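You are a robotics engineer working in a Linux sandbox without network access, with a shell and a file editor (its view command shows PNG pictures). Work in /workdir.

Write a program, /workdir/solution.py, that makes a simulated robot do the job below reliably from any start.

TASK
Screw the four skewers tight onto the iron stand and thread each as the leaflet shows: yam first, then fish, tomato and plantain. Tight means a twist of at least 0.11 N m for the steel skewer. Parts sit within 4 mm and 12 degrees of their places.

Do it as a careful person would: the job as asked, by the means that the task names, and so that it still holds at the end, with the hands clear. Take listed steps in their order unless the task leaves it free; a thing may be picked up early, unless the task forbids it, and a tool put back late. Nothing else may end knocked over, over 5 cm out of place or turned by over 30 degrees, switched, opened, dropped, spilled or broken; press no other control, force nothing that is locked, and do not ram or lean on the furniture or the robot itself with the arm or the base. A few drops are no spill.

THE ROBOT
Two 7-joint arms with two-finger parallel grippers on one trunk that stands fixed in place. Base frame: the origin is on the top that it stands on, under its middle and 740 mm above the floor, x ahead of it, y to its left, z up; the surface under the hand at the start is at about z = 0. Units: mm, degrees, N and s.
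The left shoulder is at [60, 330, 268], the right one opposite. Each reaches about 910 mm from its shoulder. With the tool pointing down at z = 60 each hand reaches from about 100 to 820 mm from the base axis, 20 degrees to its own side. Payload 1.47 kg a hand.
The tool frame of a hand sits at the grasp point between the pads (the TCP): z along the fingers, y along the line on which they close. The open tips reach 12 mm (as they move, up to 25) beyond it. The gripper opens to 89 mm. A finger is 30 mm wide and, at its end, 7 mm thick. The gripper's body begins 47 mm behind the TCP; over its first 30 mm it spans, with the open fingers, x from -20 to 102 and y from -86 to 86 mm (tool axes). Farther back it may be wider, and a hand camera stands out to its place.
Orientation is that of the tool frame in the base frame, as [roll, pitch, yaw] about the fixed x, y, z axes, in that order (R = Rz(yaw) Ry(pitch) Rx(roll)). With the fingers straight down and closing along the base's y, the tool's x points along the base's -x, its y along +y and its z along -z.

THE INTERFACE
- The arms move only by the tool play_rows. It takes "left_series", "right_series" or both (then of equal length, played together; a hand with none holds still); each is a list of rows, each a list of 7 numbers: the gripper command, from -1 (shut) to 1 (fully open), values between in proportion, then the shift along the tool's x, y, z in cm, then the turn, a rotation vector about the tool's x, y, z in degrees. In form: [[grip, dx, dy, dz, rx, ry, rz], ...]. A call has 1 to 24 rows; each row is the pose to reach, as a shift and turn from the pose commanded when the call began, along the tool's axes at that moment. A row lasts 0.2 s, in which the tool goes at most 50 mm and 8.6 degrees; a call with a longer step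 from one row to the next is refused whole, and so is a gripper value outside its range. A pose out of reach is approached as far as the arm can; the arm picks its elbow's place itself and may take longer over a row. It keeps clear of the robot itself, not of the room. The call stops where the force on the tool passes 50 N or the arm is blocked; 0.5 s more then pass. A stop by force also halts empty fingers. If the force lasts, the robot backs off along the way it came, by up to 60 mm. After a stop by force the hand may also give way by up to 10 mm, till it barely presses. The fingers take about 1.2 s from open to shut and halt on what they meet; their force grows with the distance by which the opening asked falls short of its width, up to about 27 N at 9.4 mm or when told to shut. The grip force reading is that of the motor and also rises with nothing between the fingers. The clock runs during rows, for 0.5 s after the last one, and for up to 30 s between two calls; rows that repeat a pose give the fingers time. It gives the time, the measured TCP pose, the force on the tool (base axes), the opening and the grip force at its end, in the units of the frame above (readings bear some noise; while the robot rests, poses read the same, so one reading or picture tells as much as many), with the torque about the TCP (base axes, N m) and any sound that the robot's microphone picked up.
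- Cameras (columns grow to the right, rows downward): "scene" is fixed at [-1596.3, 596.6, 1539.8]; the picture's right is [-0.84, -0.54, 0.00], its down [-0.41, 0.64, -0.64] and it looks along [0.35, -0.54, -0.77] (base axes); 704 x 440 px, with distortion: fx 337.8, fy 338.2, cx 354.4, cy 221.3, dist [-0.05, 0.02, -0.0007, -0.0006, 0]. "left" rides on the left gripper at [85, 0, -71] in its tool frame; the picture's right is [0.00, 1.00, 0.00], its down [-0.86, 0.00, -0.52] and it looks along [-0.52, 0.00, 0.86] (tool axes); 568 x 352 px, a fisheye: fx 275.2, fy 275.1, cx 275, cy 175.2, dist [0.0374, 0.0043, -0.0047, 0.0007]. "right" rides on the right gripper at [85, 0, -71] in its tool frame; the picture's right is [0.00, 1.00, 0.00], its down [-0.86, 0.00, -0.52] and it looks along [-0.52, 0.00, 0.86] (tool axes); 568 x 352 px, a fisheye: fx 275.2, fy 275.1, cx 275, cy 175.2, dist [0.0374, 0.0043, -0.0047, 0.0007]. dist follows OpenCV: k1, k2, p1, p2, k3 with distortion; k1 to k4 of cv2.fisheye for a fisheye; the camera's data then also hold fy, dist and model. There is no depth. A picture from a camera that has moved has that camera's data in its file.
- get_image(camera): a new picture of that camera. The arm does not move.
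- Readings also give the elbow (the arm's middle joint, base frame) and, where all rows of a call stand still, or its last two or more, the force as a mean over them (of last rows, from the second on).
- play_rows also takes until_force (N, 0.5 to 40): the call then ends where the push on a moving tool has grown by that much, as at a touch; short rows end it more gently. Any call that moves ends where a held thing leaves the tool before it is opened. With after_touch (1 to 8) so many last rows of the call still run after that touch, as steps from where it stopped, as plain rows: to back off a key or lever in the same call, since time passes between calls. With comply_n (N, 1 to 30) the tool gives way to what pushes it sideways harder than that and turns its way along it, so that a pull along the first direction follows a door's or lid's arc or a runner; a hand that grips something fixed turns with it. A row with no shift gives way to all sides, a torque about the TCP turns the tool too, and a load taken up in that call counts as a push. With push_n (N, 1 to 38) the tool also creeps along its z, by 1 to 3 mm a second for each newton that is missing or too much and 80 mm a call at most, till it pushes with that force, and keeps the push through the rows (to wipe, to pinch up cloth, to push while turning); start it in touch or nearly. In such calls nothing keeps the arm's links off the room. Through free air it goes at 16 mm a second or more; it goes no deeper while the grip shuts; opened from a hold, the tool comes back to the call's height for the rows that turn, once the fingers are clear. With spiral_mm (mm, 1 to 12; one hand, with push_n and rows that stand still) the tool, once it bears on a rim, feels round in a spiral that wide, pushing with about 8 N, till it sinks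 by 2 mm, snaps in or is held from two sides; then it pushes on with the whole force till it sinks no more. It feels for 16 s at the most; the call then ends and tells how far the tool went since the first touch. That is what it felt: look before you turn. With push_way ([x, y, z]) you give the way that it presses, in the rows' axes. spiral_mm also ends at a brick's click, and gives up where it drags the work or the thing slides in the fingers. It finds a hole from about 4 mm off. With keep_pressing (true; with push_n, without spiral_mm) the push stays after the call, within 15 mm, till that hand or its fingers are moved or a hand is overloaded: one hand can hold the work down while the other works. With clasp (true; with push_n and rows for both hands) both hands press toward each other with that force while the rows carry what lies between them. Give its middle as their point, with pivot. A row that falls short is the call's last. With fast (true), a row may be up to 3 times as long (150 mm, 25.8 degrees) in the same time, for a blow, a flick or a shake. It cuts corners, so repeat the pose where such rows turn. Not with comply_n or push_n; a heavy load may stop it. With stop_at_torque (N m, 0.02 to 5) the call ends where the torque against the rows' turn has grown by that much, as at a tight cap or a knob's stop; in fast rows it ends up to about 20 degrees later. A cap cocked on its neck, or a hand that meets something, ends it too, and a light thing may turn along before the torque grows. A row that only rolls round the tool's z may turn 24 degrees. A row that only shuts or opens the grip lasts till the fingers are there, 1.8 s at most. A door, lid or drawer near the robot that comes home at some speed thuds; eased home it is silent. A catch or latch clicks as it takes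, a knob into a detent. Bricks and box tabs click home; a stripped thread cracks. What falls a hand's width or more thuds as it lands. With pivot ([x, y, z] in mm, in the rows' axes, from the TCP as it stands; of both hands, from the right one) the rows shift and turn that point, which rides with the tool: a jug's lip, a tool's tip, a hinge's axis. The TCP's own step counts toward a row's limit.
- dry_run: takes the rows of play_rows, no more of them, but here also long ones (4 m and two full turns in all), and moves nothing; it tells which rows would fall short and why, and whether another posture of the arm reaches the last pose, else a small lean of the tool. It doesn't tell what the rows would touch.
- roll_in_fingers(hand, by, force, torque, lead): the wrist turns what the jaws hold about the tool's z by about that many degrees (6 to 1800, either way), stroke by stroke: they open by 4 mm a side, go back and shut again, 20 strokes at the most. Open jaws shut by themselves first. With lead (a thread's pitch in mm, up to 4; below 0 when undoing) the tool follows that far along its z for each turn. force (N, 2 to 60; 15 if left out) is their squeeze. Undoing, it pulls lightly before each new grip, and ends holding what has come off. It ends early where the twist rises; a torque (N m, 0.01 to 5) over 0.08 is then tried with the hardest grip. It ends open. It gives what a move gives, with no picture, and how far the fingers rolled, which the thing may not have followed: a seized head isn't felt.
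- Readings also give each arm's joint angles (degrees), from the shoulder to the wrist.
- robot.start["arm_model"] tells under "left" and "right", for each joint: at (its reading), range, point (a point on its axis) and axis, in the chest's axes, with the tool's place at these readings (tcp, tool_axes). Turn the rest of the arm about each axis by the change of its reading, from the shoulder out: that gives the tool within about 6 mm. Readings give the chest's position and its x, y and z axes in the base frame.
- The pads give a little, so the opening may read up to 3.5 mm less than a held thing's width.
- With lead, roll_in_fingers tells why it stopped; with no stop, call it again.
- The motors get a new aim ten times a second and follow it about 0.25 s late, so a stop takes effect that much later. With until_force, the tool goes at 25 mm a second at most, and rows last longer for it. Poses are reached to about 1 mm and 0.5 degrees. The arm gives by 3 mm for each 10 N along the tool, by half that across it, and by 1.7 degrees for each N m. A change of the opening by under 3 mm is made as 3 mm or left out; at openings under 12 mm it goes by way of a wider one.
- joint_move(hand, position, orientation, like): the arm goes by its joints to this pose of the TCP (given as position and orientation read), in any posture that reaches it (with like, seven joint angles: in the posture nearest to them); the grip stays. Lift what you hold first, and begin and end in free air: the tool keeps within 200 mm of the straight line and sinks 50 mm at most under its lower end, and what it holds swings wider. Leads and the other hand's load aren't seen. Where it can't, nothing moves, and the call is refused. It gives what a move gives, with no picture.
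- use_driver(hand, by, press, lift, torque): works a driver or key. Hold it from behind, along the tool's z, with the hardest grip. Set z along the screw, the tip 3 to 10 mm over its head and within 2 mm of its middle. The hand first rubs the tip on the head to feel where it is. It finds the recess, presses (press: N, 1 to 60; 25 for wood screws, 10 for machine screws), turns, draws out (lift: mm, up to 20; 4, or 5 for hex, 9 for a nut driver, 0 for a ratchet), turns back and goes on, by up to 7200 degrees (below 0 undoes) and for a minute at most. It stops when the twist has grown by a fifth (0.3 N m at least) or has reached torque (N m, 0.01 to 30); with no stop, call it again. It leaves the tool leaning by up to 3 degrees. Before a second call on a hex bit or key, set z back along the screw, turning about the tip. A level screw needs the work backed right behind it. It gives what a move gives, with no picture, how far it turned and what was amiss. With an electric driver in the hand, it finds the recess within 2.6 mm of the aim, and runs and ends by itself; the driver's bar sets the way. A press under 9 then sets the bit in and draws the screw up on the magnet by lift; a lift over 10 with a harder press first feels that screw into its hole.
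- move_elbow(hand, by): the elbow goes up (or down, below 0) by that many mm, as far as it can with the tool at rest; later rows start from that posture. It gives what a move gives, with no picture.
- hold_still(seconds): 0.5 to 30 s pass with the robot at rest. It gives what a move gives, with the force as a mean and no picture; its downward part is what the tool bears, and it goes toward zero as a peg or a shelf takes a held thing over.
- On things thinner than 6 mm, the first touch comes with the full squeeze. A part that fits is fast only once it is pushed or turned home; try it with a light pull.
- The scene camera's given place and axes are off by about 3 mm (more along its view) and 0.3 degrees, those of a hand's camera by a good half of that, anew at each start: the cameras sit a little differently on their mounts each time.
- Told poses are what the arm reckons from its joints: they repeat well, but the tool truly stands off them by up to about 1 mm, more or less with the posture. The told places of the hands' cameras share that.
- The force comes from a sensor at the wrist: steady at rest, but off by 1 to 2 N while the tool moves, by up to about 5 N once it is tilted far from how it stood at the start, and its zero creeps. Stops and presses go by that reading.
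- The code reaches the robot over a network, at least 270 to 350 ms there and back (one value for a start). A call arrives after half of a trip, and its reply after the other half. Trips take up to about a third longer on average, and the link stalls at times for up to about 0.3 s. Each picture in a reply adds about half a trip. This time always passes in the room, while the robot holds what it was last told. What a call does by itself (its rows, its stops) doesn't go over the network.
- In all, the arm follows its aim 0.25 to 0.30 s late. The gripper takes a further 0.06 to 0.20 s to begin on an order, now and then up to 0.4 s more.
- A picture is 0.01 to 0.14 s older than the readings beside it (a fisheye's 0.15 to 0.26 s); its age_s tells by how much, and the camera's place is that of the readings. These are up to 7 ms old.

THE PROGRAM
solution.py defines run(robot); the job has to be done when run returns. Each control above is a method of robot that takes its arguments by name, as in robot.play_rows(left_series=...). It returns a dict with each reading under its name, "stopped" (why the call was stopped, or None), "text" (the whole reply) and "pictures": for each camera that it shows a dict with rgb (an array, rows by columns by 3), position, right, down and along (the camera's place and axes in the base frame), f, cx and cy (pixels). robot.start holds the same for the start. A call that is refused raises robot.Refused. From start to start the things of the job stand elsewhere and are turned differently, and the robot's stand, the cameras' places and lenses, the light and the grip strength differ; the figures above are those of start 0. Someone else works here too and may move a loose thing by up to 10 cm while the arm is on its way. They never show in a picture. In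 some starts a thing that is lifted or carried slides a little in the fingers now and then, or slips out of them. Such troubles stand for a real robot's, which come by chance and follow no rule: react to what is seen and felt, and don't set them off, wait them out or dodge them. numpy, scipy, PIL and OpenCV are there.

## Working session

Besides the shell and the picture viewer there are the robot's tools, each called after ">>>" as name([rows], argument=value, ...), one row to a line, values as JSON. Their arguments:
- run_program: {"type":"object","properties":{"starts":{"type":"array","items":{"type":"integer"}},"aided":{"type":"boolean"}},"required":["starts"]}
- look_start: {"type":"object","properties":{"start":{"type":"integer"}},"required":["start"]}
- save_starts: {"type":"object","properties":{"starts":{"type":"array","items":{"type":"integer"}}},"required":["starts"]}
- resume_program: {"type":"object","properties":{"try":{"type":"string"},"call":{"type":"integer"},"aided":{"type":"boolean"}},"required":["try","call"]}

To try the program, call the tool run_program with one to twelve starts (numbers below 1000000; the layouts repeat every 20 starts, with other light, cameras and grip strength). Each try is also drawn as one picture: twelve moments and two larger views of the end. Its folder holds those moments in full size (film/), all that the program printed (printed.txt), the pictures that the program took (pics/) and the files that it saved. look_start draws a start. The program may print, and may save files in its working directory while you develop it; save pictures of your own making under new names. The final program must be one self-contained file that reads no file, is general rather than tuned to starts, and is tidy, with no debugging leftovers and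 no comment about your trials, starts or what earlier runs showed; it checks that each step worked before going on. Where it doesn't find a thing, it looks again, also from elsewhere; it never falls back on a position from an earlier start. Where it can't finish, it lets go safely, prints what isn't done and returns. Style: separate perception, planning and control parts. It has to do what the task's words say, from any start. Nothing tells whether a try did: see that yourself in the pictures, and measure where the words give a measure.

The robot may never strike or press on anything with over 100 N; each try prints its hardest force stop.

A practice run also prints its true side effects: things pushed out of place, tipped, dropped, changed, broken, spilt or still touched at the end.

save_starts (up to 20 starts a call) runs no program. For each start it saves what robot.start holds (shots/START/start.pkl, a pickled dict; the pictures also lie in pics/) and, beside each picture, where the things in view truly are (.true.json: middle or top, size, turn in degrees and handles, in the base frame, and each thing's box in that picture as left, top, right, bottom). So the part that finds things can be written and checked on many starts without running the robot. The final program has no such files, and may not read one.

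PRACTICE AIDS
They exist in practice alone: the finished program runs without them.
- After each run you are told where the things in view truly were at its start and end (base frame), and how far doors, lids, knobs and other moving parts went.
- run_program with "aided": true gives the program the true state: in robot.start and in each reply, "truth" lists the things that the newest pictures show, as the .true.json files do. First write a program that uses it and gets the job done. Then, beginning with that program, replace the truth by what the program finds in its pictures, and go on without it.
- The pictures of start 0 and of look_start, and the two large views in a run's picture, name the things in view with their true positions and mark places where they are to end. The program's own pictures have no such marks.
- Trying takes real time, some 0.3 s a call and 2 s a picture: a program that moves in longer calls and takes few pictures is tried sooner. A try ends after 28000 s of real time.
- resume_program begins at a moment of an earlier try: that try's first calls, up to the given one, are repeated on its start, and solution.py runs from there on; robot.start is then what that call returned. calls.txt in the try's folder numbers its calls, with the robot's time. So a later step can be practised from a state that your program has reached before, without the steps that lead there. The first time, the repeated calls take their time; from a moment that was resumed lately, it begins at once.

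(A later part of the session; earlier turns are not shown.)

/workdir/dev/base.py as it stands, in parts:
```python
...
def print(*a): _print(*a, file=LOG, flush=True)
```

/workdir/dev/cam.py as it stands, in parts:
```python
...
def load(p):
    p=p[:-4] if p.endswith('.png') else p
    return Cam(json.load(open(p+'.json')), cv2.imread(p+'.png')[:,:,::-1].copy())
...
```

View /workdir/pics/leaf_again.png

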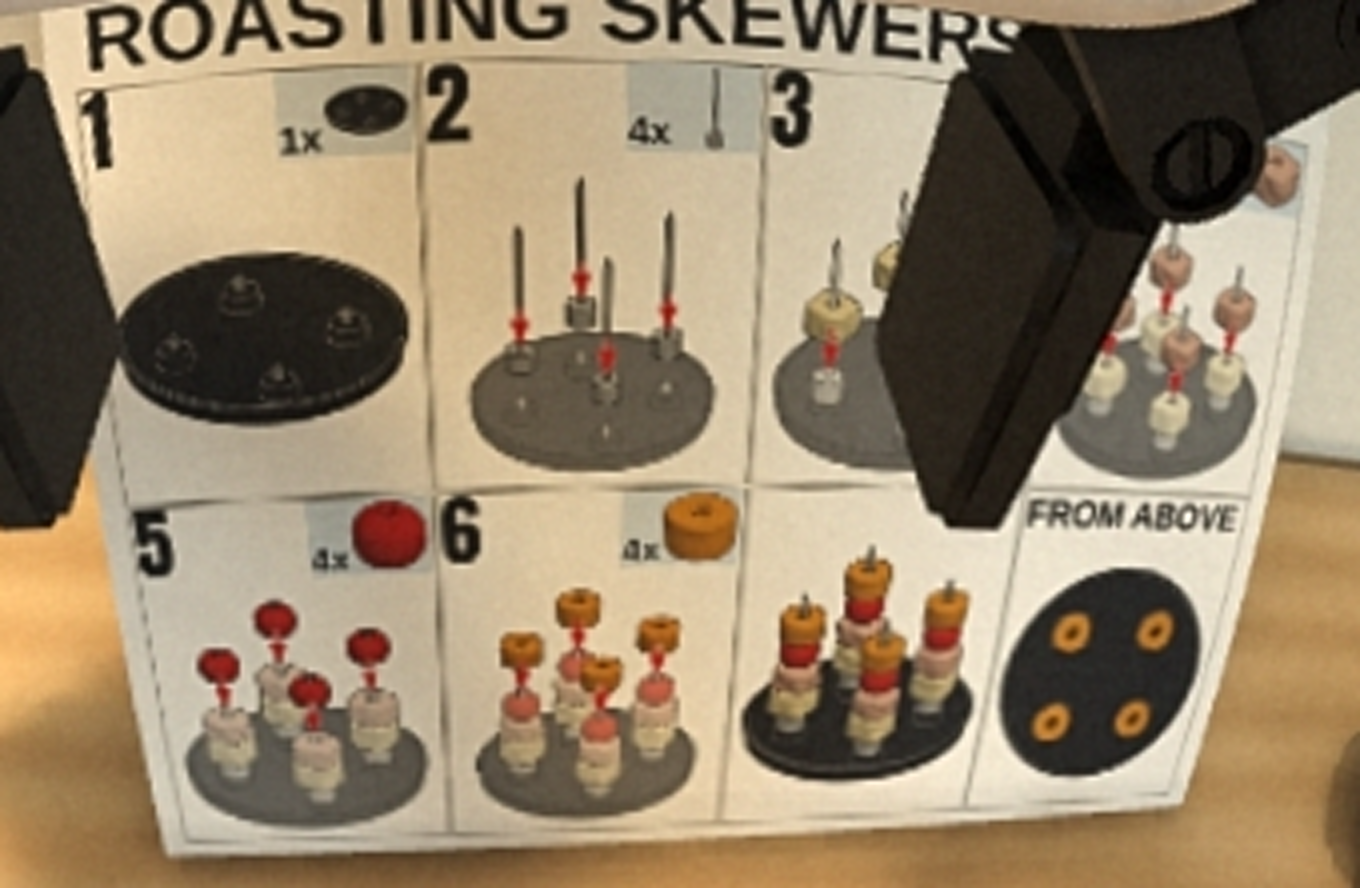

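```bash
cd /workdir; python3 - <<'E'
import json,glob
for s in range(20):
    T={}
    for f in glob.glob(f'shots/{s}/pics/*.true.json'):
        d=json.load(open(f))
        L=d if isinstance(d,list) else d.get('things',d)
        for t in L:
            T[(t['name'],tuple(t.get('centre',t.get('top'))))]=t
    if s==0:
        for t in T.values(): print({k:v for k,v in t.items() if k!='box'})
    def rng(n):
        p=[t['centre'] for t in T.values() if n in t['name']]
        return (len(p),min(p)[:2],max(p)[:2], sorted({round(t['yaw']) for t in T.values() if n in t['name']})) if p else None
    print(s,[ (n,rng(n)) for n in ('stand','yam','fish','tomato')])
E
```

```text
{'name': 'iron skewer stand', 'centre': [247.0, -154.0, 13.0], 'size': [184.0, 181.0, 26.0], 'yaw': -84.0, 'tilt': 0, 'foot_top_z': [0.0, 26.0]}
{'name': 'yam chunk', 'centre': [209.0, 202.0, 15.0], 'size': [31.0, 31.0, 22.0], 'yaw': -90.0, 'tilt': 0, 'foot_top_z': [4.0, 26.0]}
{'name': 'fish chunk', 'centre': [198.0, -312.0, 15.0], 'size': [32.0, 29.0, 21.0], 'yaw': -90.0, 'tilt': 0, 'foot_top_z': [4.0, 25.0]}
{'name': 'cherry tomato', 'centre': [198.0, -378.0, 17.0], 'size': [30.0, 30.0, 25.0], 'yaw': -90.0, 'tilt': 0, 'foot_top_z': [4.0, 29.0]}
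{'name': 'plantain chunk', 'centre': [273.0, 202.0, 14.0], 'size': [33.0, 33.0, 20.0], 'yaw': -90.0, 'tilt': 0, 'foot_top_z': [4.0, 24.0]}
{'name': 'yam chunk', 'centre': [209.0, 144.0, 15.0], 'size': [31.0, 31.0, 22.0], 'yaw': -90.0, 'tilt': 0, 'foot_top_z': [4.0, 26.0]}
{'name': 'fish chunk', 'centre': [256.0, -312.0, 15.0], 'size': [32.0, 29.0, 21.0], 'yaw': -90.0, 'tilt': 0, 'foot_top_z': [4.0, 25.0]}
{'name': 'cherry tomato', 'centre': [256.0, -378.0, 17.0], 'size': [30.0, 30.0, 25.0], 'yaw': -90.0, 'tilt': 0, 'foot_top_z': [4.0, 29.0]}
{'name': 'plantain chunk', 'centre': [273.0, 144.0, 14.0], 'size': [33.0, 33.0, 20.0], 'yaw': -90.0, 'tilt': 0, 'foot_top_z': [4.0, 24.0]}
{'name': 'yam chunk', 'centre': [209.0, 86.0, 15.0], 'size': [31.0, 31.0, 22.0], 'yaw': -90.0, 'tilt': 0, 'foot_top_z': [4.0, 26.0]}
{'name': 'fish chunk', 'centre': [314.0, -312.0, 15.0], 'size': [32.0, 29.0, 21.0], 'yaw': -90.0, 'tilt': 0, 'foot_top_z': [4.0, 25.0]}
{'name': 'cherry tomato', 'centre': [314.0, -378.0, 17.0], 'size': [30.0, 30.0, 25.0], 'yaw': -90.0, 'tilt': 0, 'foot_top_z': [4.0, 29.0]}
{'name': 'plantain chunk', 'centre': [273.0, 86.0, 14.0], 'size': [33.0, 33.0, 20.0], 'yaw': -90.0, 'tilt': 0, 'foot_top_z': [4.0, 24.0]}
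{'name': 'yam chunk', 'centre': [209.0, 28.0, 15.0], 'size': [31.0, 31.0, 22.0], 'yaw': -90.0, 'tilt': 0, 'foot_top_z': [4.0, 26.0]}
{'name': 'fish chunk', 'centre': [372.0, -312.0, 15.0], 'size': [32.0, 29.0, 21.0], 'yaw': -90.0, 'tilt': 0, 'foot_top_z': [4.0, 25.0]}
{'name': 'cherry tomato', 'centre': [372.0, -378.0, 17.0], 'size': [30.0, 30.0, 25.0], 'yaw': -90.0, 'tilt': 0, 'foot_top_z': [4.0, 29.0]}
0 [('stand', (1, [247.0, -154.0], [247.0, -154.0], [-84])), ('yam', (4, [209.0, 28.0], [209.0, 202.0], [-90])), ('fish', (4, [198.0, -312.0], [372.0, -312.0], [-90])), ('tomato', (4, [198.0, -378.0], [372.0, -378.0], [-90]))]
1 [('stand', (1, [351.0, -168.0], [351.0, -168.0], [-90])), ('yam', (4, [259.0, -22.0], [259.0, 152.0], [-90])), ('fish', (4, [248.0, -362.0], [422.0, -362.0], [-90])), ('tomato', (4, [248.0, -428.0], [422.0, -428.0], [-90]))]
2 [('stand', (1, [306.0, -188.0], [306.0, -188.0], [-87])), ('yam', (4, [259.0, -22.0], [259.0, 152.0], [-90])), ('fish', (4, [246.0, -359.0], [420.0, -346.0], [-86])), ('tomato', (4, [251.0, -425.0], [425.0, -412.0], [-86]))]
3 [('stand', (1, [302.0, -120.0], [302.0, -120.0], [-91])), ('yam', (4, [259.0, 28.0], [259.0, 202.0], [-90])), ('fish', (4, [252.0, -303.0], [424.0, -327.0], [-98])), ('tomato', (4, [243.0, -368.0], [415.0, -392.0], [-98]))]
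4 [('stand', (1, [306.0, -184.0], [306.0, -184.0], [-97])), ('yam', (4, [259.0, -22.0], [259.0, 152.0], [-90])), ('fish', (4, [248.0, -362.0], [422.0, -362.0], [-90])), ('tomato', (4, [248.0, -428.0], [422.0, -428.0], [-90]))]
5 [('stand', (1, [324.0, -194.0], [324.0, -194.0], [-81])), ('yam', (4, [257.0, 154.0], [261.0, -20.0], [-89])), ('fish', (4, [251.0, -360.0], [424.0, -384.0], [-98])), ('tomato', (4, [242.0, -426.0], [415.0, -450.0], [-98]))]
6 [('stand', (1, [298.0, -204.0], [298.0, -204.0], [-90])), ('yam', (4, [259.0, -22.0], [259.0, 152.0], [-90])), ('fish', (4, [248.0, -362.0], [422.0, -362.0], [-90])), ('tomato', (4, [248.0, -428.0], [422.0, -428.0], [-90]))]
7 [('stand', (1, [267.0, -183.0], [267.0, -183.0], [77])), ('yam', (4, [209.0, -22.0], [209.0, 152.0], [-90])), ('fish', (4, [196.0, -357.0], [370.0, -360.0], [-91])), ('tomato', (4, [195.0, -423.0], [368.0, -426.0], [-91]))]
8 [('stand', (1, [309.0, -191.0], [309.0, -191.0], [-96])), ('yam', (4, [249.0, -16.0], [262.0, 157.0], [-94])), ('fish', (4, [248.0, -362.0], [422.0, -362.0], [-90])), ('tomato', (4, [248.0, -428.0], [422.0, -428.0], [-90]))]
9 [('stand', (1, [248.0, -93.0], [248.0, -93.0], [-83])), ('yam', (4, [209.0, 78.0], [209.0, 252.0], [-90])), ('fish', (4, [198.0, -262.0], [372.0, -262.0], [-90])), ('tomato', (4, [198.0, -328.0], [372.0, -328.0], [-90]))]
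10 [('stand', (1, [286.0, -172.0], [286.0, -172.0], [93])), ('yam', (4, [259.0, -22.0], [259.0, 152.0], [-90])), ('fish', (4, [248.0, -366.0], [421.0, -375.0], [-93])), ('tomato', (4, [244.0, -432.0], [418.0, -441.0], [-93]))]
11 [('stand', (1, [365.0, -196.0], [365.0, -196.0], [-84])), ('yam', (4, [259.0, -22.0], [259.0, 152.0], [-90])), ('fish', (4, [246.0, -364.0], [420.0, -372.0], [-93])), ('tomato', (4, [243.0, -430.0], [417.0, -438.0], [-93]))]
12 [('stand', (1, [265.0, -154.0], [265.0, -154.0], [-94])), ('yam', (4, [202.0, 27.0], [203.0, 201.0], [-90])), ('fish', (4, [198.0, -312.0], [372.0, -312.0], [-90])), ('tomato', (4, [198.0, -378.0], [372.0, -378.0], [-90]))]
13 [('stand', (1, [363.0, -196.0], [363.0, -196.0], [8])), ('yam', (4, [260.0, 92.0], [262.0, -24.0], [-89])), ('fish', (4, [251.0, -362.0], [425.0, -365.0], [-91])), ('tomato', (4, [250.0, -428.0], [424.0, -431.0], [-91]))]
14 [('stand', (1, [361.0, -190.0], [361.0, -190.0], [-94])), ('yam', (4, [250.0, 146.0], [261.0, -28.0], [-86])), ('fish', (4, [247.0, -363.0], [420.0, -376.0], [-94])), ('tomato', (4, [242.0, -429.0], [415.0, -442.0], [-94]))]
15 [('stand', (1, [326.0, -195.0], [326.0, -195.0], [-85])), ('yam', (4, [259.0, -22.0], [259.0, 152.0], [-90])), ('fish', (4, [248.0, -362.0], [422.0, -362.0], [-90])), ('tomato', (4, [248.0, -428.0], [422.0, -428.0], [-90]))]
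16 [('stand', (1, [304.0, -191.0], [304.0, -191.0], [-82])), ('yam', (4, [259.0, -22.0], [259.0, 152.0], [-90])), ('fish', (4, [248.0, -362.0], [422.0, -362.0], [-90])), ('tomato', (4, [248.0, -428.0], [422.0, -428.0], [-90]))]
17 [('stand', (1, [349.0, -187.0], [349.0, -187.0], [4])), ('yam', (4, [251.0, 153.0], [258.0, -21.0], [-88])), ('fish', (4, [243.0, -364.0], [417.0, -363.0], [-90])), ('tomato', (4, [243.0, -430.0], [417.0, -429.0], [-90]))]
18 [('stand', (1, [316.0, -180.0], [316.0, -180.0], [-92])), ('yam', (4, [259.0, -22.0], [259.0, 152.0], [-90])), ('fish', (4, [248.0, -362.0], [422.0, -362.0], [-90])), ('tomato', (4, [248.0, -428.0], [422.0, -428.0], [-90]))]
19 [('stand', (1, [306.0, -198.0], [306.0, -198.0], [-97])), ('yam', (4, [259.0, -22.0], [259.0, 152.0], [-90])), ('fish', (4, [248.0, -362.0], [422.0, -362.0], [-90])), ('tomato', (4, [248.0, -428.0], [422.0, -428.0], [-90]))]
```

```bash
cd /workdir; ls runs/015_start305 runs/015_start305/film; head -50 runs/015_start305/log.txt; cat runs/015_start305/calls.txt | head -20; tail -5 runs/015_start305/calls.txt; cat runs/015_start305/printed.txt | head
```

```text
runs/015_start305:
cal.pkl
calls.txt
film
film.png
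log.txt
meta.json
pics
printed.txt
solution.py

runs/015_start305/film:
00_0s.png
01_41s.png
02_76s.png
03_100s.png
04_146s.png
05_206s.png
06_286s.png
07_408s.png
08_566s.png
09_665s.png
10_777s.png
11_875s.png
stand (array([ 324., -194.,    0.]), 9.0)
skewer 0 gap 4.8 F [-0.1  0.1  0. ] 21.6 t 54.4
STOPPED stopped in row 8 (left hand): the force on the tool changed by as much as was asked; the commanded pose now lies on the row's line, as far along as the tool got
  try 0 0 [-0.1 -0.6  0.1] foot [-0.7  0.3 19. ] dF [-0.4  0.2  0.9] []
  strokes [([-1.1, 0.5], [-3.2, 0.1, -0.1], []), ([-0.6, -0.1], [-1.7, -2.3, 0.0], []), ([-0.4, -0.4], [0.1, -0.8, -0.1], []), ([-0.5, -0.4], [-0.3, -0.9, 0.1], []), ([-0.5, 0.0], [-1.6, 2.5, 0.8], []), ([1.1, -1.4], [0.1, 0.2, 0.2], [])] [ -1.6  -0.3 106. ]
  tight shut:-0.02[] 20:0.09[] open:-0.01[] shut:0.01[] 4:0.17[] 8:0.19[] 12:0.13[] open:0.01[]
skewer 1 gap 4.8 F [-0.4  0.2  0. ] 21.4 t 158.6
STOPPED stopped in row 9 (left hand): the force on the tool changed by as much as was asked; the commanded pose now lies on the row's line, as far along as the tool got
  try 0 0 [ 0.5 -0.3  0.2] foot [-0.4 -0.2 19.1] dF [-1.2  0.4  1.1] []
  strokes [([0.2, 0.7], [-1.8, -2.6, -0.1], []), ([-0.2, 0.3], [-1.7, -1.9, -0.1], []), ([-0.3, 0.8], [-1.8, -1.4, 0.4], []), ([0.5, 0.4], [0.1, -0.1, 0.3], []), ([0.9, -0.7], [0.1, 1.1, 0.5], []), ([0.9, -0.5], [0.2, 1.0, 0.5], [])] [ -0.6  -0.5 106. ]
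  tight shut:-0.01[] 20:0.09[] open:0.02[] shut:0.05[] 4:0.16[] 8:0.18[] 12:0.14[] open:0.04[]
skewer 2 gap 4.8 F [-0.3  0.3  0.2] 21.8 t 261.4
STOPPED stopped in row 9 (left hand): the force on the tool changed by as much as was asked; the commanded pose now lies on the row's line, as far along as the tool got
  try 0 0 [0.2 0.1 0. ] foot [ 0.4  0.3 19.1] dF [-0.6  0.7  0.9] []
  strokes [([-1.1, 1.1], [-1.4, 2.2, -0.1], []), ([0.4, 0.0], [0.3, 0.4, 0.3], []), ([0.7, -0.1], [1.5, -3.6, 0.1], []), ([-0.4, 0.4], [0.4, -1.2, -2.1], []), ([-0.9, 0.7], [-0.1, 0.2, 0.3], []), ([-0.2, 0.3], [-0.2, 0.6, 0.4], [])] [1.00e-01 3.00e-01 1.06e+02]
  tight shut:-0.02[] 20:0.05[] open:-0.01[] shut:0.02[] 4:0.18[] 8:0.18[] 12:0.21[] open:0.04[]
skewer 3 gap 4.8 F [-0.4  0.2  0.6] 21.8 t 365.7
STOPPED stopped in row 9 (left hand): the force on the tool changed by as much as was asked; the commanded pose now lies on the row's line, as far along as the tool got
  try 0 0 [-0.1 -0.6  0. ] foot [ 0.2 -0.7 19.3] dF [-0.1 -0.4  0.5] []
  strokes [([2.2, -1.5], [-1.1, -1.5, 0.0], []), ([1.0, -0.8], [-1.0, -1.3, 0.0], []), ([0.1, -0.1], [0.8, -1.2, -2.4], []), ([0.0, -0.1], [0.2, -0.2, -0.1], []), ([0.4, 0.3], [-1.0, 2.8, 0.9], []), ([-0.1, 0.3], [0.3, 0.7, 0.0], [])] [  0.3  -0.7 106. ]
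  tight shut:-0.05[] 20:-0.01[] open:-0.03[] shut:0.03[] 4:0.06[] 8:0.12[] 12:0.07[] open:0.01[]
yam 0 478.6
  grip 28 30.0 4.3
  placed [-0.4  0.4 -0.8] dF [-0.3 -0.2  0.2] [-0.3 -0.2  0.1] False False
yam 1 505.1
  grip 28 30.0 4.0
  placed [ 0.3  0.6 -0.5] dF [ 0.1 -0.9  0.3] [-0.5 -0.8  0.6] False False
yam 2 530.9
  grip 28 30.0 4.2
  placed [0.8 0.2 0.4] dF [-0.1 -0.2  0. ] [0.  0.  0.1] False False
yam 3 558.2
  grip 28 30.0 4.4
  placed [ 0.1 -0.9  0.8] dF [-0.1 -0.3 -0.2] [-0.2  0.   0.1] False False
fish 0 591.7
  grip 26 28.1 5.9
  placed [ 0.1  0.3 -0.2] dF [-0.3  0.  -0.1] [-0.2  0.  -0.2] False False
fish 1 616.3
  grip 26 28.3 4.9
  placed [-0.1  0.4 -0.3] dF [ 0.   0.2 -0.2] [ 0.1  0.  -0.2] False False
fish 2 641.4
  grip 26 28.3 4.2
STOPPED stopped in row 6 (right hand): the force on the tool changed by as much as was asked; the commanded pose now lies on the row's line, as far along as the tool got
  placed [ 0.4 -0.4 -0.1] dF [-1.   1.2  0.4] [-0.6  0.5  0.3] False True
  near 193 right t 668.2 cmd [ 251. -360.   31.] meas [ 251.  -360.6   31.7] [180.0, 0.3, 82.0] F [-0.5  0.3 -1.1] M [-0.07 -0.04  0.05] gap 42.7 0.1 q [28.7, -46.6, -62.5, 179.6, -62.5, 47.0, -53.5]
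fish 3 668.2
  grip 26 28.3 4.4
  placed [ 0.4 -0.7  0.1] dF [0.3 0.  0.1] [0.  0.1 0.2] False False
tomato 0 695.9
  grip 26 28.1 4.1
  placed [ 0.3 -0.3  1.1] dF [0.2 0.  0. ] [0.  0.1 0. ] False False
1 2.5 s play_rows
2 2.9 s get_image
3 5.4 s play_rows
4 5.7 s get_image
5 7.6 s play_rows
6 8.0 s get_image
7 9.8 s play_rows
8 10.2 s get_image
9 13.7 s play_rows
10 14.0 s get_image
11 17.3 s play_rows
12 17.7 s get_image
13 20.9 s play_rows
14 21.3 s get_image
15 24.6 s play_rows
16 24.9 s get_image
17 26.6 s play_rows
18 29.2 s play_rows
19 29.6 s get_image
20 33.1 s play_rows
472 868.5 s play_rows
473 869.7 s play_rows
474 870.1 s get_image
475 873.9 s play_rows
476 874.2 s get_image
```

```bash
cd /workdir; grep -h "MOVED\|LOST\|SLID\|hit \|SHORT" runs/01[3457]_*/log.txt runs/01[3457]_*/printed.txt 2>/dev/null | cut -c1-200 | head -70; python3 - <<'E'
import pickle
for s in list(range(0,20,3))+list(range(300,320,3)):
    d=pickle.load(open(f'/workdir/shots/{s}/start.pkl','rb'))
    print(s,d['left_position'],d['left_orientation'],d['right_position'],d['right_orientation'],d['left_joint angles'][2],d['right_joint angles'][2], d['chest position'])
print(d.keys())
E
```

```text
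SHORT 21.8 0.5 left t 496.4 cmd [207. 253.  31.] meas [208.5 253.1  52.7] [179.7, 0.4, -90.0] F [0.2 0.2 0. ] M [-0.04  0.03  0.01] gap 46.0 0.0 q [74.0, -115.7, -84.9, 181.0, -84.3, 116.1, -14.9]
SHORT 21.7 0.4 left t 498.4 cmd [207. 253.  31.] meas [208.5 253.2  52.6] [179.8, 0.4, -90.0] F [0.1 0.3 0.1] M [-0.04  0.02  0.01] gap 28.0 0.1 q [74.0, -115.7, -84.9, 181.0, -84.3, 116.0, -14.9]
SHORT 21.6 0.4 left t 500.1 cmd [207. 253. 180.] meas [209.2 252.4 201.5] [180.0, 0.4, -90.0] F [-0.1  0.2 -0.1] M [-0.03 -0.02  0.02] gap 28.0 0.0 q [95.9, -96.7, -38.1, 162.4, -40.8, 110.7, -5.5]
SHORT 19.8 0.7 left t 502.6 cmd [281.6 -50.3 176. ] meas [284.1 -51.3 195.6] [179.9, 0.7, -83.9] F [0.2 0.5 0.1] M [-0.07  0.03  0.01] gap 28.0 0.1 q [155.7, -49.0, -78.7, 121.5, -49.0, 78.2, 12.9]
LOST yam
SHORT 21.9 0.2 left t 506.2 cmd [207. 253. 180.] meas [209.1 252.4 201.8] [179.9, 0.2, -90.0] F [ 0.3 -0.1  0. ] M [0.01 0.04 0.01] gap 46.0 0.0 q [95.2, -96.4, -37.9, 162.5, -40.5, 110.2, -6.1]
SHORT 22.0 0.8 left t 507.7 cmd [207. 253.  70.] meas [208.3 253.1  92. ] [179.5, 0.6, -90.0] F [0.1 0.1 0.1] M [-0.02  0.01  0.01] gap 46.0 0.1 q [77.0, -99.4, -62.8, 178.0, -62.8, 101.0, -14.8]
SHORT 21.6 0.5 left t 510.8 cmd [207. 253.  31.] meas [207.9 252.9  52.6] [179.6, 0.3, -90.1] F [ 0.   0.2 -0.3] M [-0.03  0.    0.02] gap 46.0 0.2 q [73.4, -112.9, -83.9, 181.1, -83.2, 113.1, -15.3]
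SHORT 21.6 0.6 left t 512.8 cmd [207. 253.  31.] meas [208.1 253.2  52.6] [179.7, 0.5, -90.0] F [0.1 0.3 0. ] M [-0.05  0.02  0.02] gap 28.0 0.0 q [73.7, -112.8, -83.8, 181.1, -83.2, 113.2, -15.1]
SHORT 21.6 0.4 left t 514.4 cmd [207. 253. 180.] meas [208.5 251.9 201.5] [-180.0, 0.4, -90.0] F [ 0.3  0.3 -0.2] M [-0.05  0.04  0.01] gap 28.0 0.0 q [92.4, -94.0, -37.4, 162.9, -39.4, 107.9, -8.4]
SHORT 19.7 0.8 left t 516.9 cmd [281.6 -50.3 176. ] meas [284.  -51.5 195.5] [179.9, 0.8, -84.1] F [ 0.2  0.1 -0.1] M [-0.04  0.02  0.02] gap 28.0 0.0 q [153.7, -41.7, -80.1, 122.2, -43.2, 73.2, 8.6]
LOST yam
SHORT 21.8 0.2 left t 520.8 cmd [300. 300. 240.] meas [301.6 299.  261.7] [-180.0, 0.1, -84.2] F [0.  0.1 0. ] M [-0.01  0.    0.02] gap 28.0 0.0 q [90.2, -84.5, -41.7, 144.1, -45.2, 111.1, -18.7]
SHORT 9.7 0.2 right t 547.0 cmd [ 198. -262.   70.] meas [ 199.7 -261.2   79.5] [-179.9, -0.1, 89.8] F [ 0.1 -0.5  0.2] M [ 0.06  0.02 -0.01] gap 44.0 0.1 q [74.1, -115.6, -71.0, 181.0, -70.4, 115.2, 
SHORT 44.6 0.3 right t 548.8 cmd [ 198. -262.   31.] meas [ 200.9 -261.2   75.5] [-179.8, 0.1, 89.8] F [ 0.2 -0.2  0.5] M [ 0.02  0.02 -0.01] gap 44.0 0.0 q [73.8, -115.7, -73.0, 181.1, -72.3, 115.5, 
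SHORT 44.3 0.3 right t 550.8 cmd [ 198. -262.   31.] meas [ 200.6 -261.1   75.2] [-179.8, 0.1, 89.8] F [-0.3 -0.3  0.5] M [ 0.04 -0.04 -0.01] gap 26.0 0.0 q [73.6, -115.7, -73.1, 181.1, -72.4, 115.5, 
SHORT 44.5 0.2 right t 552.5 cmd [ 198. -262.  180.] meas [ 200.4 -260.7  224.4] [-180.0, 0.0, 89.8] F [-0.5 -0.2 -0.1] M [ 0.02 -0.08 -0.03] gap 26.0 0.1 q [92.3, -94.0, -32.3, 160.3, -34.7, 110.5, -
SHORT 44.1 0.6 right t 554.3 cmd [ 289.7 -127.6  176. ] meas [ 293.2 -126.1  219.9] [-179.6, 0.3, 95.7] F [-0.2 -0.2  0.2] M [ 0.04 -0.04 -0.02] gap 26.0 0.1 q [117.3, -66.8, -54.8, 142.1, -48.4, 91.2
LOST fish
SHORT 43.9 0.2 right t 557.3 cmd [ 198. -262.  180.] meas [ 200.8 -260.7  223.8] [-180.0, 0.1, 89.8] F [-0.6 -0.2  0.3] M [ 0.02 -0.08 -0.01] gap 44.0 0.2 q [91.9, -93.9, -32.4, 160.4, -34.7, 110.3, -
SHORT 44.6 0.5 right t 558.8 cmd [ 198. -262.   70.] meas [ 199.9 -261.   114.5] [-179.6, 0.3, 89.9] F [-0.2 -0.2  0.4] M [ 0.04 -0.02 -0.02] gap 44.0 0.1 q [75.8, -101.7, -53.6, 177.4, -53.8, 103.6, 
SHORT 44.5 0.3 right t 561.8 cmd [ 198. -262.   31.] meas [ 200.3 -260.7   75.4] [-179.8, 0.2, 89.9] F [-0.1 -0.3 -0.4] M [ 0.03 -0.02 -0.02] gap 44.0 0.0 q [73.8, -115.4, -73.0, 181.1, -72.3, 115.3, 
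SHORT 44.3 0.4 right t 563.9 cmd [ 198. -262.   31.] meas [ 200.4 -261.    75.2] [-179.8, 0.3, 89.8] F [ 0.  -0.1  0.2] M [ 0.01  0.   -0.02] gap 26.0 0.0 q [73.9, -115.2, -72.9, 181.1, -72.3, 115.2, 
SHORT 44.7 0.3 right t 565.6 cmd [ 198. -262.  180.] meas [ 201.3 -260.8  224.6] [180.0, 0.2, 89.8] F [-0.7 -0.5 -0.2] M [ 0.06 -0.1  -0.01] gap 26.0 0.0 q [92.4, -93.8, -32.4, 160.2, -34.8, 110.6, -8
SHORT 44.1 0.5 right t 567.7 cmd [ 289.7 -127.6  176. ] meas [ 292.9 -125.8  219.9] [-179.7, 0.3, 95.8] F [-0.3  0.1  0.1] M [-0.01 -0.02 -0.01] gap 26.0 0.1 q [117.2, -66.8, -54.7, 142.3, -48.4, 91.0
LOST fish
SHORT 44.1 0.2 right t 570.6 cmd [ 198. -262.  180.] meas [ 200.7 -260.2  224. ] [179.9, -0.1, 89.9] F [ 0.2  0.1 -0.3] M [ 0.    0.04 -0.02] gap 44.0 0.2 q [92.0, -93.9, -32.2, 160.5, -34.6, 110.2, -
SHORT 44.7 0.4 right t 572.1 cmd [ 198. -262.   70.] meas [ 200.1 -260.9  114.6] [-179.7, 0.2, 89.9] F [0.  0.  0.6] M [ 0.01  0.   -0.01] gap 44.0 0.0 q [75.6, -102.0, -53.7, 177.4, -53.9, 103.7, -16
SHORT 44.6 0.2 right t 575.3 cmd [ 198. -262.   31.] meas [ 200.5 -260.9   75.5] [-179.8, 0.0, 89.9] F [-0.6  0.1  0.1] M [-0.01 -0.09 -0.01] gap 44.0 0.0 q [73.4, -115.8, -73.2, 181.2, -72.4, 115.5, 
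SHORT 44.5 0.2 right t 577.3 cmd [ 198. -262.   31.] meas [ 200.4 -261.    75.4] [-179.8, 0.1, 89.9] F [-0.3 -0.2  0.4] M [ 0.02 -0.05 -0.01] gap 26.0 0.0 q [73.6, -115.6, -73.1, 181.2, -72.4, 115.5, 
SHORT 44.2 0.1 right t 579.0 cmd [ 198. -262.  180.] meas [ 200.9 -260.2  224.1] [-180.0, 0.1, 89.9] F [-0.1 -0.1  0. ] M [ 0.02 -0.03 -0.02] gap 26.0 0.2 q [92.4, -93.9, -32.4, 160.3, -34.7, 110.4, -
SHORT 44.0 0.7 right t 581.0 cmd [204.3 -58.4 176. ] meas [207.9 -56.5 219.8] [-179.5, 0.5, 96.0] F [-0.6 -0.5  0.1] M [ 0.07 -0.08 -0.02] gap 26.0 0.1 q [125.1, -52.7, -50.5, 143.5, -38.1, 79.7, 1.3]
LOST fish
SHORT 44.3 0.3 right t 584.2 cmd [ 198. -262.  180.] meas [ 201.  -260.4  224.2] [-180.0, -0.3, 89.9] F [ 0.5 -0.5  0.5] M [ 0.06  0.06 -0.01] gap 44.0 0.0 q [92.0, -94.2, -32.3, 160.4, -34.7, 110.3, 
SHORT 44.5 0.3 right t 585.8 cmd [ 198. -262.   70.] meas [ 200.6 -260.8  114.4] [-179.7, 0.0, 90.1] F [-0.6 -0.4  0.7] M [ 0.05 -0.08 -0.02] gap 44.0 0.2 q [75.6, -102.2, -53.9, 177.4, -54.1, 103.8, 
SHORT 44.4 0.2 right t 588.8 cmd [ 198. -262.   31.] meas [ 199.8 -260.7   75.3] [-179.8, 0.0, 90.0] F [-0.2 -0.4  0.2] M [ 0.06 -0.03 -0.01] gap 44.0 0.2 q [73.5, -115.4, -72.9, 181.3, -72.2, 115.1, 
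SHORT 44.4 0.2 right t 590.9 cmd [ 198. -262.   31.] meas [ 199.9 -260.9   75.3] [-179.8, 0.1, 90.0] F [-0.2 -0.5  0.1] M [ 0.08 -0.03 -0.02] gap 26.0 0.1 q [73.6, -115.2, -72.8, 181.2, -72.1, 115.0, 
SHORT 44.9 0.2 right t 592.6 cmd [ 198. -262.  180.] meas [ 200.8 -260.5  224.8] [-179.8, 0.1, 89.9] F [-0.1 -0.1 -0.2] M [ 0.02 -0.03 -0.02] gap 26.0 0.1 q [92.5, -93.8, -32.4, 160.1, -34.7, 110.5, -
SHORT 43.8 0.7 right t 594.6 cmd [204.3 -58.4 176. ] meas [207.6 -56.8 219.6] [-179.6, 0.6, 95.9] F [-0.3 -0.6  0.3] M [ 0.08 -0.04 -0.01] gap 26.0 0.1 q [125.0, -52.6, -50.4, 143.7, -38.1, 79.7, 1.4]
LOST fish
SHORT 44.8 0.4 right t 597.9 cmd [ 198. -262.  180.] meas [ 201.1 -261.1  224.7] [-179.8, -0.1, 89.7] F [ 0.  -0.3  0.4] M [ 0.03 -0.02 -0.02] gap 44.0 0.0 q [92.1, -94.0, -32.5, 160.2, -34.6, 110.4, 
SHORT 44.4 0.6 right t 599.4 cmd [ 198. -262.   70.] meas [ 200.1 -260.6  114.3] [-179.5, 0.3, 89.8] F [-1.   0.1  0.2] M [ 0.   -0.13 -0.01] gap 44.0 0.0 q [76.1, -101.7, -53.9, 177.2, -54.0, 103.7, 
SHORT 44.5 0.5 right t 602.4 cmd [ 198. -262.   31.] meas [ 200.  -260.5   75.4] [-179.6, 0.1, 89.8] F [-0.3  0.1  0.5] M [ 0.   -0.04 -0.01] gap 44.0 0.0 q [74.0, -115.5, -73.1, 181.0, -72.2, 115.4, 
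SHORT 44.6 0.5 right t 604.4 cmd [ 198. -262.   31.] meas [ 200.2 -260.7   75.5] [-179.7, 0.2, 89.7] F [ 0.  -0.3  0.5] M [ 0.05 -0.01 -0.01] gap 26.0 0.1 q [74.1, -115.3, -72.9, 181.0, -72.2, 115.4, 
SHORT 45.2 0.3 right t 606.1 cmd [ 198. -262.  180.] meas [ 201.2 -260.1  225. ] [-179.8, 0.2, 89.8] F [ 0.  -0.1  0.5] M [ 0.02 -0.01 -0.02] gap 26.0 0.1 q [92.4, -93.5, -32.5, 160.1, -34.6, 110.3, -
SHORT 44.1 0.6 right t 608.3 cmd [281.6 -50.3 176. ] meas [285.8 -48.8 219.9] [-179.6, 0.4, 95.8] F [ 0.1 -0.3  0.8] M [ 0.05  0.   -0.02] gap 26.0 0.1 q [130.0, -53.9, -61.4, 134.6, -45.4, 82.5, -5.0
LOST fish
SHORT 44.4 0.6 right t 611.5 cmd [ 198. -262.  180.] meas [ 200.6 -260.7  224.3] [-179.9, -0.4, 89.6] F [-0.3 -0.3  0.3] M [ 0.04 -0.05 -0.01] gap 44.0 0.0 q [91.7, -94.2, -32.3, 160.4, -34.6, 110.2, 
SHORT 44.6 0.6 right t 613.0 cmd [ 198. -262.   70.] meas [ 200.2 -260.9  114.5] [-179.5, 0.0, 89.7] F [ 0.  -0.3  0.4] M [ 0.04  0.   -0.01] gap 44.0 0.1 q [75.4, -102.0, -53.8, 177.4, -53.8, 103.6, 
SHORT 44.7 0.5 right t 616.0 cmd [ 198. -262.   31.] meas [ 200.6 -260.6   75.6] [-179.6, -0.1, 89.7] F [-0.3  0.   0.5] M [ 0.   -0.04 -0.01] gap 44.0 0.1 q [73.6, -115.8, -73.2, 181.0, -72.3, 115.5,
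SHORT 44.7 0.4 right t 618.0 cmd [ 198. -262.   31.] meas [ 200.8 -260.9   75.6] [-179.7, 0.0, 89.7] F [-0.5 -0.3  0.2] M [ 0.04 -0.08 -0.01] gap 26.0 0.0 q [73.8, -115.6, -73.1, 181.0, -72.3, 115.4, 
SHORT 44.2 0.4 right t 619.7 cmd [ 198. -262.  180.] meas [ 200.9 -260.   224.1] [-179.8, 0.0, 89.7] F [-0.1 -0.3 -0.2] M [ 0.04 -0.03 -0.01] gap 26.0 0.0 q [92.5, -93.9, -32.6, 160.2, -34.8, 110.4, -
SHORT 44.3 0.7 right t 621.8 cmd [281.6 -50.3 176. ] meas [285.5 -48.9 220.1] [-179.7, 0.6, 95.7] F [ 0.  -0.5  0.2] M [ 0.07 -0.02 -0.02] gap 26.0 0.1 q [130.2, -54.0, -61.4, 134.5, -45.6, 82.8, -4.6
LOST fish
SHORT 44.3 0.4 right t 625.4 cmd [ 256. -328.  180.] meas [ 258.9 -326.7  224.2] [-179.7, 0.3, 90.0] F [-0.3  0.   0.2] M [ 0.   -0.05 -0.01] gap 44.8 0.1 q [81.8, -96.2, -40.1, 154.5, -44.9, 115.5, -
SHORT 44.4 0.6 right t 626.9 cmd [ 256. -328.   70.] meas [ 258.  -326.4  114.3] [-179.5, 0.3, 90.0] F [-0.3 -0.3  0.7] M [ 0.05 -0.05 -0.02] gap 44.8 0.1 q [63.0, -96.8, -61.1, 170.1, -62.3, 102.0, -
SHORT 44.9 0.4 right t 630.0 cmd [ 256. -328.   31.] meas [ 258.4 -326.7   75.8] [-179.7, 0.3, 90.0] F [-0.3 -0.5  0.7] M [ 0.07 -0.05 -0.01] gap 44.8 0.0 q [58.4, -96.4, -72.2, 173.6, -72.9, 98.7, -3
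SHORT 44.8 0.4 right t 632.0 cmd [ 256. -328.   31.] meas [ 258.5 -326.6   75.7] [-179.7, 0.3, 90.0] F [-0.2 -0.4  0.7] M [ 0.07 -0.03 -0.01] gap 26.8 0.0 q [58.4, -96.4, -72.3, 173.6, -73.0, 98.7, -3
SHORT 44.1 0.3 right t 633.7 cmd [ 256. -328.  180.] meas [ 258.7 -327.   224. ] [-179.9, 0.3, 90.0] F [-0.1 -0.3  0.2] M [ 0.04 -0.01 -0.04] gap 26.8 0.0 q [73.3, -89.7, -39.7, 155.7, -42.3, 108.4, -
SHORT 44.4 0.2 right t 635.8 cmd [ 212.4 -135.7  176. ] meas [ 215.3 -134.   220.3] [-179.9, 0.2, 95.9] F [-0.3 -0.4  0.2] M [ 0.05 -0.05 -0.01] gap 26.8 0.1 q [100.3, -59.5, -37.4, 153.4, -31.9, 81.7
LOST tomato
SHORT 44.8 0.2 right t 638.9 cmd [ 256. -328.  180.] meas [ 258.7 -326.6  224.7] [-179.8, -0.1, 90.0] F [-0.1  0.1  0.4] M [-0.02 -0.02 -0.01] gap 44.8 0.1 q [73.4, -89.9, -39.8, 155.6, -42.1, 108.5, 
SHORT 44.4 0.4 right t 640.4 cmd [ 256. -328.   70.] meas [ 258.9 -326.7  114.3] [-179.6, 0.0, 90.0] F [-0.3  0.2  0.3] M [-0.02 -0.04 -0.01] gap 44.8 0.0 q [63.2, -97.7, -61.4, 169.9, -62.7, 102.6, -
SHORT 44.7 0.3 right t 643.4 cmd [ 256. -328.   31.] meas [ 258.4 -327.3   75.6] [-179.7, 0.1, 90.0] F [-0.5  0.   0.2] M [ 0.01 -0.08 -0.02] gap 44.8 0.1 q [58.3, -97.4, -72.6, 173.6, -73.3, 99.5, -3
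SHORT 44.9 0.2 right t 645.5 cmd [ 256. -328.   31.] meas [ 258.4 -327.2   75.8] [-179.8, 0.0, 90.0] F [-0.5 -0.2  0.2] M [ 0.04 -0.08 -0.02] gap 26.8 0.0 q [58.2, -97.4, -72.6, 173.6, -73.3, 99.4, -3
SHORT 44.6 0.1 right t 647.1 cmd [ 256. -328.  180.] meas [ 259.  -326.6  224.5] [-179.9, 0.0, 90.1] F [ 0.   0.4 -0.1] M [-0.04 -0.01 -0.03] gap 26.8 0.0 q [73.7, -90.2, -39.7, 155.6, -42.4, 108.8, -
SHORT 44.2 0.4 right t 649.2 cmd [ 212.4 -135.7  176. ] meas [ 215.2 -134.   220.1] [-179.9, 0.3, 95.7] F [-0.5 -0.4  0.2] M [ 0.06 -0.09 -0.03] gap 26.8 0.1 q [100.9, -59.6, -37.8, 153.2, -32.2, 82.0
LOST tomato
SHORT 44.8 0.4 right t 652.2 cmd [ 256. -328.  180.] meas [ 258.3 -326.6  224.7] [-179.7, -0.3, 90.1] F [0.4 0.2 0.2] M [-0.04  0.05 -0.02] gap 44.8 0.1 q [73.8, -90.5, -39.9, 155.5, -42.3, 108.9, -32
SHORT 44.4 0.4 right t 653.7 cmd [ 256. -328.   70.] meas [ 258.5 -326.3  114.3] [-179.6, 0.0, 90.1] F [-0.4 -0.4  0.5] M [ 0.06 -0.06 -0.01] gap 44.8 0.1 q [63.6, -98.4, -61.5, 169.9, -62.8, 103.3, -
0 [420.3, 193.7, 253.7] [-180.0, 0.0, 180.0] [374.5, -115.3, 312.3] [180.0, 0.0, 180.0] -15.5 -12.6 [-0.1, 0.0, 268.0]
3 [444.0, 270.7, 297.8] [179.8, 0.0, -179.9] [380.9, -90.5, 334.6] [-179.8, 0.0, -179.9] -50.1 -8.1 [-0.1, -0.0, 268.1]
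6 [448.2, 114.3, 267.4] [-180.0, -0.1, -179.9] [386.6, -253.4, 330.3] [179.7, -0.2, 180.0] -2.7 -41.7 [-0.1, -0.1, 267.9]
9 [399.7, 343.3, 312.7] [-180.0, -0.1, -179.9] [389.8, -34.7, 304.2] [179.8, 0.0, -179.9] -43.7 3.4 [0.1, 0.2, 267.9]
12 [460.2, 270.1, 317.1] [180.0, 0.0, -180.0] [368.5, -132.7, 346.2] [180.0, 0.0, -180.0] -49.9 -21.7 [-0.1, -0.1, 268.1]
15 [442.8, 134.5, 247.2] [-179.9, 0.1, -180.0] [397.2, -237.4, 266.1] [180.0, 0.0, -180.0] -12.3 -47.1 [0.1, 0.0, 267.9]
18 [446.8, 120.3, 264.4] [180.0, 0.0, -180.0] [363.1, -147.2, 326.9] [180.0, 0.0, -180.0] -11.6 -23.4 [0.2, -0.2, 268.2]
300 [425.9, 181.0, 281.6] [-180.0, 0.0, -180.0] [450.6, -107.9, 283.4] [180.0, 0.0, 180.0] -14.8 0.6 [0.1, 0.1, 268.2]
303 [409.5, 216.4, 288.3] [179.9, 0.1, -179.9] [382.8, -81.9, 299.7] [180.0, 0.0, 180.0] -49.7 -6.4 [-0.2, 0.1, 268.1]
306 [446.1, 123.2, 272.1] [180.0, 0.0, -179.9] [427.1, -178.1, 245.6] [180.0, 0.0, -179.9] -11.8 -52.5 [0.1, 0.1, 267.9]
309 [491.0, 366.0, 252.5] [-179.9, 0.0, -179.9] [454.6, -86.9, 272.5] [-180.0, 0.0, -180.0] 109.8 4.1 [0.2, -0.1, 268.0]
312 [405.1, 223.9, 294.3] [-180.0, 0.0, -180.0] [444.3, -129.0, 255.6] [-180.0, 0.0, 180.0] -16.7 -13.5 [0.0, -0.0, 268.1]
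315 [433.5, 162.1, 263.0] [-180.0, 0.0, -179.9] [448.0, -283.9, 267.4] [-180.0, 0.0, -180.0] -13.8 -52.7 [-0.1, 0.1, 268.0]
318 [439.0, 146.1, 258.4] [180.0, 0.0, -179.9] [400.0, -233.1, 314.9] [179.8, 0.0, 180.0] -13.0 -44.3 [0.0, -0.0, 268.1]
dict_keys(['stopped', 'text', 't', 'left_position', 'left_orientation', 'left_force', 'left_moment', 'left_finger_gap', 'left_finger_force', 'left_joint angles', 'left_elbow', 'right_position', 'right_orientation', 'right_force', 'right_moment', 'right_finger_gap', 'right_finger_force', 'right_joint angles', 'right_elbow', 'chest position', 'chest axes', 'pictures', 'arm_model'])
```

```bash
cd /workdir; cat dev/explore10.py; cat dev/t8.py; cat dev/t12.py; cat dev/data.py
```

```text
META = []
def run(robot):
    try: job(robot)
    finally: json.dump(META, open('meta.json', 'w'))
def job(robot):
    L, R = Arm(robot, 'left'), Arm(robot, 'right')
    K = {a.side: Kin(robot.start, a.side) for a in (L, R)}
    S = {'truth': robot.start['truth']}
    def things(n): return [t for t in S['truth'] if n in t['name']]
    def q(a): return np.round(a.last[a.side + '_joint angles']).astype(int)
    def shot(a, tag, **kw):
        r = robot.get_image(camera=a.side); S['truth'] = r['truth']
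        META.append(dict(tag=tag, side=a.side, p=a.mp.tolist(), R=a.mR.tolist(), gap=a.gap, q=a.last[a.side + '_joint angles'], truth=[{k: t.get(k) for k in ('name', 'centre', 'yaw', 'tilt')} for t in r['truth']], **kw))
    def go(a, *x, **k):
        r = a.go(*x, **k); S['truth'] = r['truth']
        d = np.linalg.norm(a.p - a.mp); ang = Rot.from_matrix(a.R.T @ a.mR).magnitude() * 57.3
        print(a.side, 't', a.last['t'], a.p.round(), q(a), 'elbow', np.round(a.last[a.side + '_elbow']), 'F', a.F, 'SHORT %.1f %.1f' % (d, ang) if d > 3 or ang > 2 else '')
        if d > 4 or ang > 3: a.sync(); print([l for l in r['text'].split('\n') if not l.startswith(('left_', 'right_', 'chest', 't:', 'stops so'))])
        return r
    def reset(a, p, Y):
        like, e = K[a.side].ik(np.array(p, float), Y)
        print('reset', a.side, q(a), like.round(), e)
        try:
            r = robot.joint_move(hand=a.side, position=list(map(float, p)), orientation=Rot.from_matrix(Y).as_euler('xyz', degrees=True).tolist(), like=like.tolist())
            a.take(r); a.p, a.R = np.array(p, float), Y; print('  ->', r['t'], q(a), a.mp, r['stopped'], r['text'][:200])
        except robot.Refused as e: print('  refused', e)
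    def dry(a, poses):
        r = robot.dry_run(**{a.side + '_series': [a.row(np.array(p, float), Y, 0) for p, Y in poses]})
        print('DRY', {k: v for k, v in r.items() if k not in ('truth', 'pictures')})
    reset(L, [420, 250, 320], DOWN); reset(R, [420, -250, 320], DOWN)
    go(R, [265, -380, 240], DOWN); shot(R, 'survey')
    near = sorted([t for t in things('fish') + things('tomato') if np.hypot(t['centre'][0] - 60, t['centre'][1] + 330) < 200], key=lambda t: t['centre'][1])
    print(near)
    for t in near[:2]:
        P = np.array(t['centre'][:2] + [0]); Y = rz(-90) @ DOWN
        dry(R, [(P + [0, 0, 190], Y), (P + [0, 0, 85], Y), (P + [0, 0, 31], Y)])
    go(R, [330, -600, 300], rz(-60) @ DOWN); go(R, [100, -740, 320], rz(-90) @ DOWN)
    go(L, [300, 100, 240], rz(90) @ DOWN)
    for t in near:
        P = np.array(t['centre'][:2] + [0]); az = np.degrees(np.arctan2(P[1] + 330, P[0] - 60)); Y = rz(180 + (0 if abs(az) < 45 else np.sign(az) * 90)) @ DOWN
        print('TARGET', t['name'], P, az)
        dry(L, [(P + [0, 0, 190], Y), (P + [0, 0, 85], Y), (P + [0, 0, 31], Y)])
        go(L, P + [0, 0, 192], Y, grip=G(44)); shot(L, 'high', name=t['name']); go(L, P + [0, 0, 85]); shot(L, 'hover', name=t['name'], at=P.tolist()); go(L, P + [0, 0, 31], step=8, until_force=4)
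        go(L, grip=G(26)); shot(L, 'gripped', name=t['name'], at=P.tolist()); print(L.gap, [(u['centre'], u['yaw']) for u in things(t['name']) if np.hypot(*(u['centre'] - P)[:2]) < 15])
        go(L, grip=G(44)); go(L, P + [0, 0, 192])
    go(L, [300, 100, 240], rz(90) @ DOWN); go(L, [265, 190, 240], DOWN); shot(L, 'survey')
    near = [t for t in things('yam') if np.hypot(t['centre'][0] - 60, t['centre'][1] - 330) < 205]
    go(L, [330, 600, 300], rz(60) @ DOWN); go(L, [100, 740, 320], rz(90) @ DOWN)
    go(R, [330, -600, 300], rz(-60) @ DOWN); go(R, [330, -200, 240], rz(-90) @ DOWN)
    for t in near:
        P = np.array(t['centre'][:2] + [0]); Y = rz(-90) @ DOWN
        print('TARGET', t['name'], P)
        go(R, P + [0, 0, 192], Y); go(R, P + [0, 0, 160], grip=G(44))
        dry(R, [(P + [0, 0, 85], Y), (P + [0, 0, 31], Y)])
        dry(R, [(P + [0, 0, 85], rz(-179) @ DOWN), (P + [0, 0, 31], rz(-179) @ DOWN)])
from tv import *
import time
import collections
st=collections.defaultdict(list); fp=[]; miss=collections.Counter(); ims=[]
for r in RUNS:
    C=cal(r); M=run_data(r)
    known={}
    for m in M[:12]:
        for t in m['truth']:
            for f in LAYERS:
                if f.name in t['name'] and t['centre'][2]<22: known[(f.name,)+tuple(int(round(x/8)) for x in t['centre'][:2])]=t
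    for m in M:
        if m['tag'] not in ('survey','hover','resurvey'): continue
        v=mkview(m,C[m['side']][0]); off=C[m['side']][3]; t0=time.time()
        near,reach=(m['p'][:2],130) if m['tag']=='hover' else (m['p'][:2]+[30,0],260)
        P=find_pieces(v,near,reach); dt=time.time()-t0
        T=[t for t in m['truth']+list(known.values()) if t['centre'][2]<22]
        for p in P:
            c=[t for t in T if apart(t['centre'],p.place-off)<6 and any(f.name in t['name'] for f in LAYERS)]
            if c and p.food.name in c[0]['name']:
                tgt=m['tag']=='hover' and apart(p.place,m['p'])<8
                st[(p.food.name,'tgt' if tgt else m['tag'])].append([*(m['R'][:2,:2].T@(p.place-off-c[0]['centre'][:2])),wrap(p.yaw-c[0]['yaw'],90) if p.food.square else 0,*p.quality])
            elif not (p.food is PLANTAIN and 240<p.place[0]<350 and -40<p.place[1]<260 and p.quality[1]>0.8): fp.append((r[-3:],m['tag'],p.food.name,p.place.round(),np.round(p.quality,2),c[0]['name'] if c else '')); ims.append(v.level_map(p.place,26,26,0.5)[1])
        if m['tag']=='hover' and not any(apart(p.place,m['p'])<8 for p in P): print('missed',r[-3:],m['name'],m['at'],m['p'])
for k in sorted(st):
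    a=np.array(st[k]); print(k,len(a),'mean',a.mean(0)[:3],'sd',a.std(0)[:3],'min',a.min(0),'max',a.max(0))
print(len(fp),dt); o=np.argsort([-min(f[4][:2]) for f in fp])[:48]
for i in o[:14]: print(fp[i])
save('a.png',[ims[i] for i in o],12)
from tv import *
import collections
F={f.name:f for f in LAYERS}
for r in RUNS:
    C=cal(r); tops=[None]*4; st=collections.defaultdict(list); n=collections.Counter(); bad=0
    for m in run_data(r):
        tag=m['tag']
        if tag not in ('skewer_over','tilt_high','mounted','gripped','held','after'): continue
        if r.endswith('314') and n['after']>=14: break
        e,cen,yaw,off=C[m['side']]; v=mkview(m,e); S=Stand(cen,yaw)
        k=min(range(4),key=lambda i:apart(S.stud(i),m.get('at',m['p'])))
        if tag=='gripped':
            f=F[m['name']]; c,q=fit_hole(v,np.add(m['at'][:2],off),4+f.height); o=v.to_tool(at(c,4+f.height)); st['grip'+f.name].append([*(v.tool_axes[:2,:2].T@(c-off-m['at'][:2])),o[1],q]); continue
        if tag=='tilt_high': tops[k]=32
        if tag=='held':
            f=F[m['name']]
            if m['gap']<f.width-1.5-1: continue
            s,y,q=slide_of_held(v,o); st['held'+f.name].append([s,y,q]); st['before'+f.name].append([shows_on_skewer(v,f,S.stud(k),tops[k]+f.height)])
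        if tag=='after': tops[k]+=f.height; st['on'+f.name].append([shows_on_skewer(v,f,S.stud(k),tops[k])]); n['after']+=1
        c=locate_stand(v,cen)
        if c is None: st['fail'+tag].append([1]); continue
        y,q=stand_yaw([v],c,yaw,45,tops); st['stand'+tag+m['side'][0]].append([*(c-cen),y-yaw,q])
    print(r[-3:],C['left'][2],C['right'][2])
    for k,a in st.items():
        a=np.array(a)
        if k.startswith('stand'): print('  ',k[5:],len(a),'med',np.median(a,0),'maxabs',np.abs(a).max(0)[:3],'minq %.2f'%a[:,3].min())
    print('   grip',[(k[4:7],np.mean(a,0)[:3].round(1).tolist(),float(np.min(a,0)[3].round(2))) for k,a in st.items() if k.startswith('grip')])
    print('   held',[(k[4:7],np.array(a)[:,0].round(1).tolist(),float(np.min(a,0)[2].round(2))) for k,a in st.items() if k.startswith('held')])
    print('   on/before',[(f,float(np.min(st['on'+f]).round(2)),float(np.max(st['before'+f]).round(2))) for f in F],{k:len(a) for k,a in st.items() if k.startswith('fail')})
import json, glob, os, numpy as np, cv2
from cam import *
def run_data(d):
    M = json.load(open(d + '/meta.json'))
    F = sorted([f for f in glob.glob(d + '/pics/*.png') if not os.path.basename(f).startswith('000')], key=lambda f: int(os.path.basename(f).split('_')[0]))
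    assert len(F) == len(M), (len(F), len(M))
    for m, f in zip(M, F): m['file'] = f; m['p'] = np.array(m['p']); m['R'] = np.array(m['R']); m['run'] = d
    return M
```

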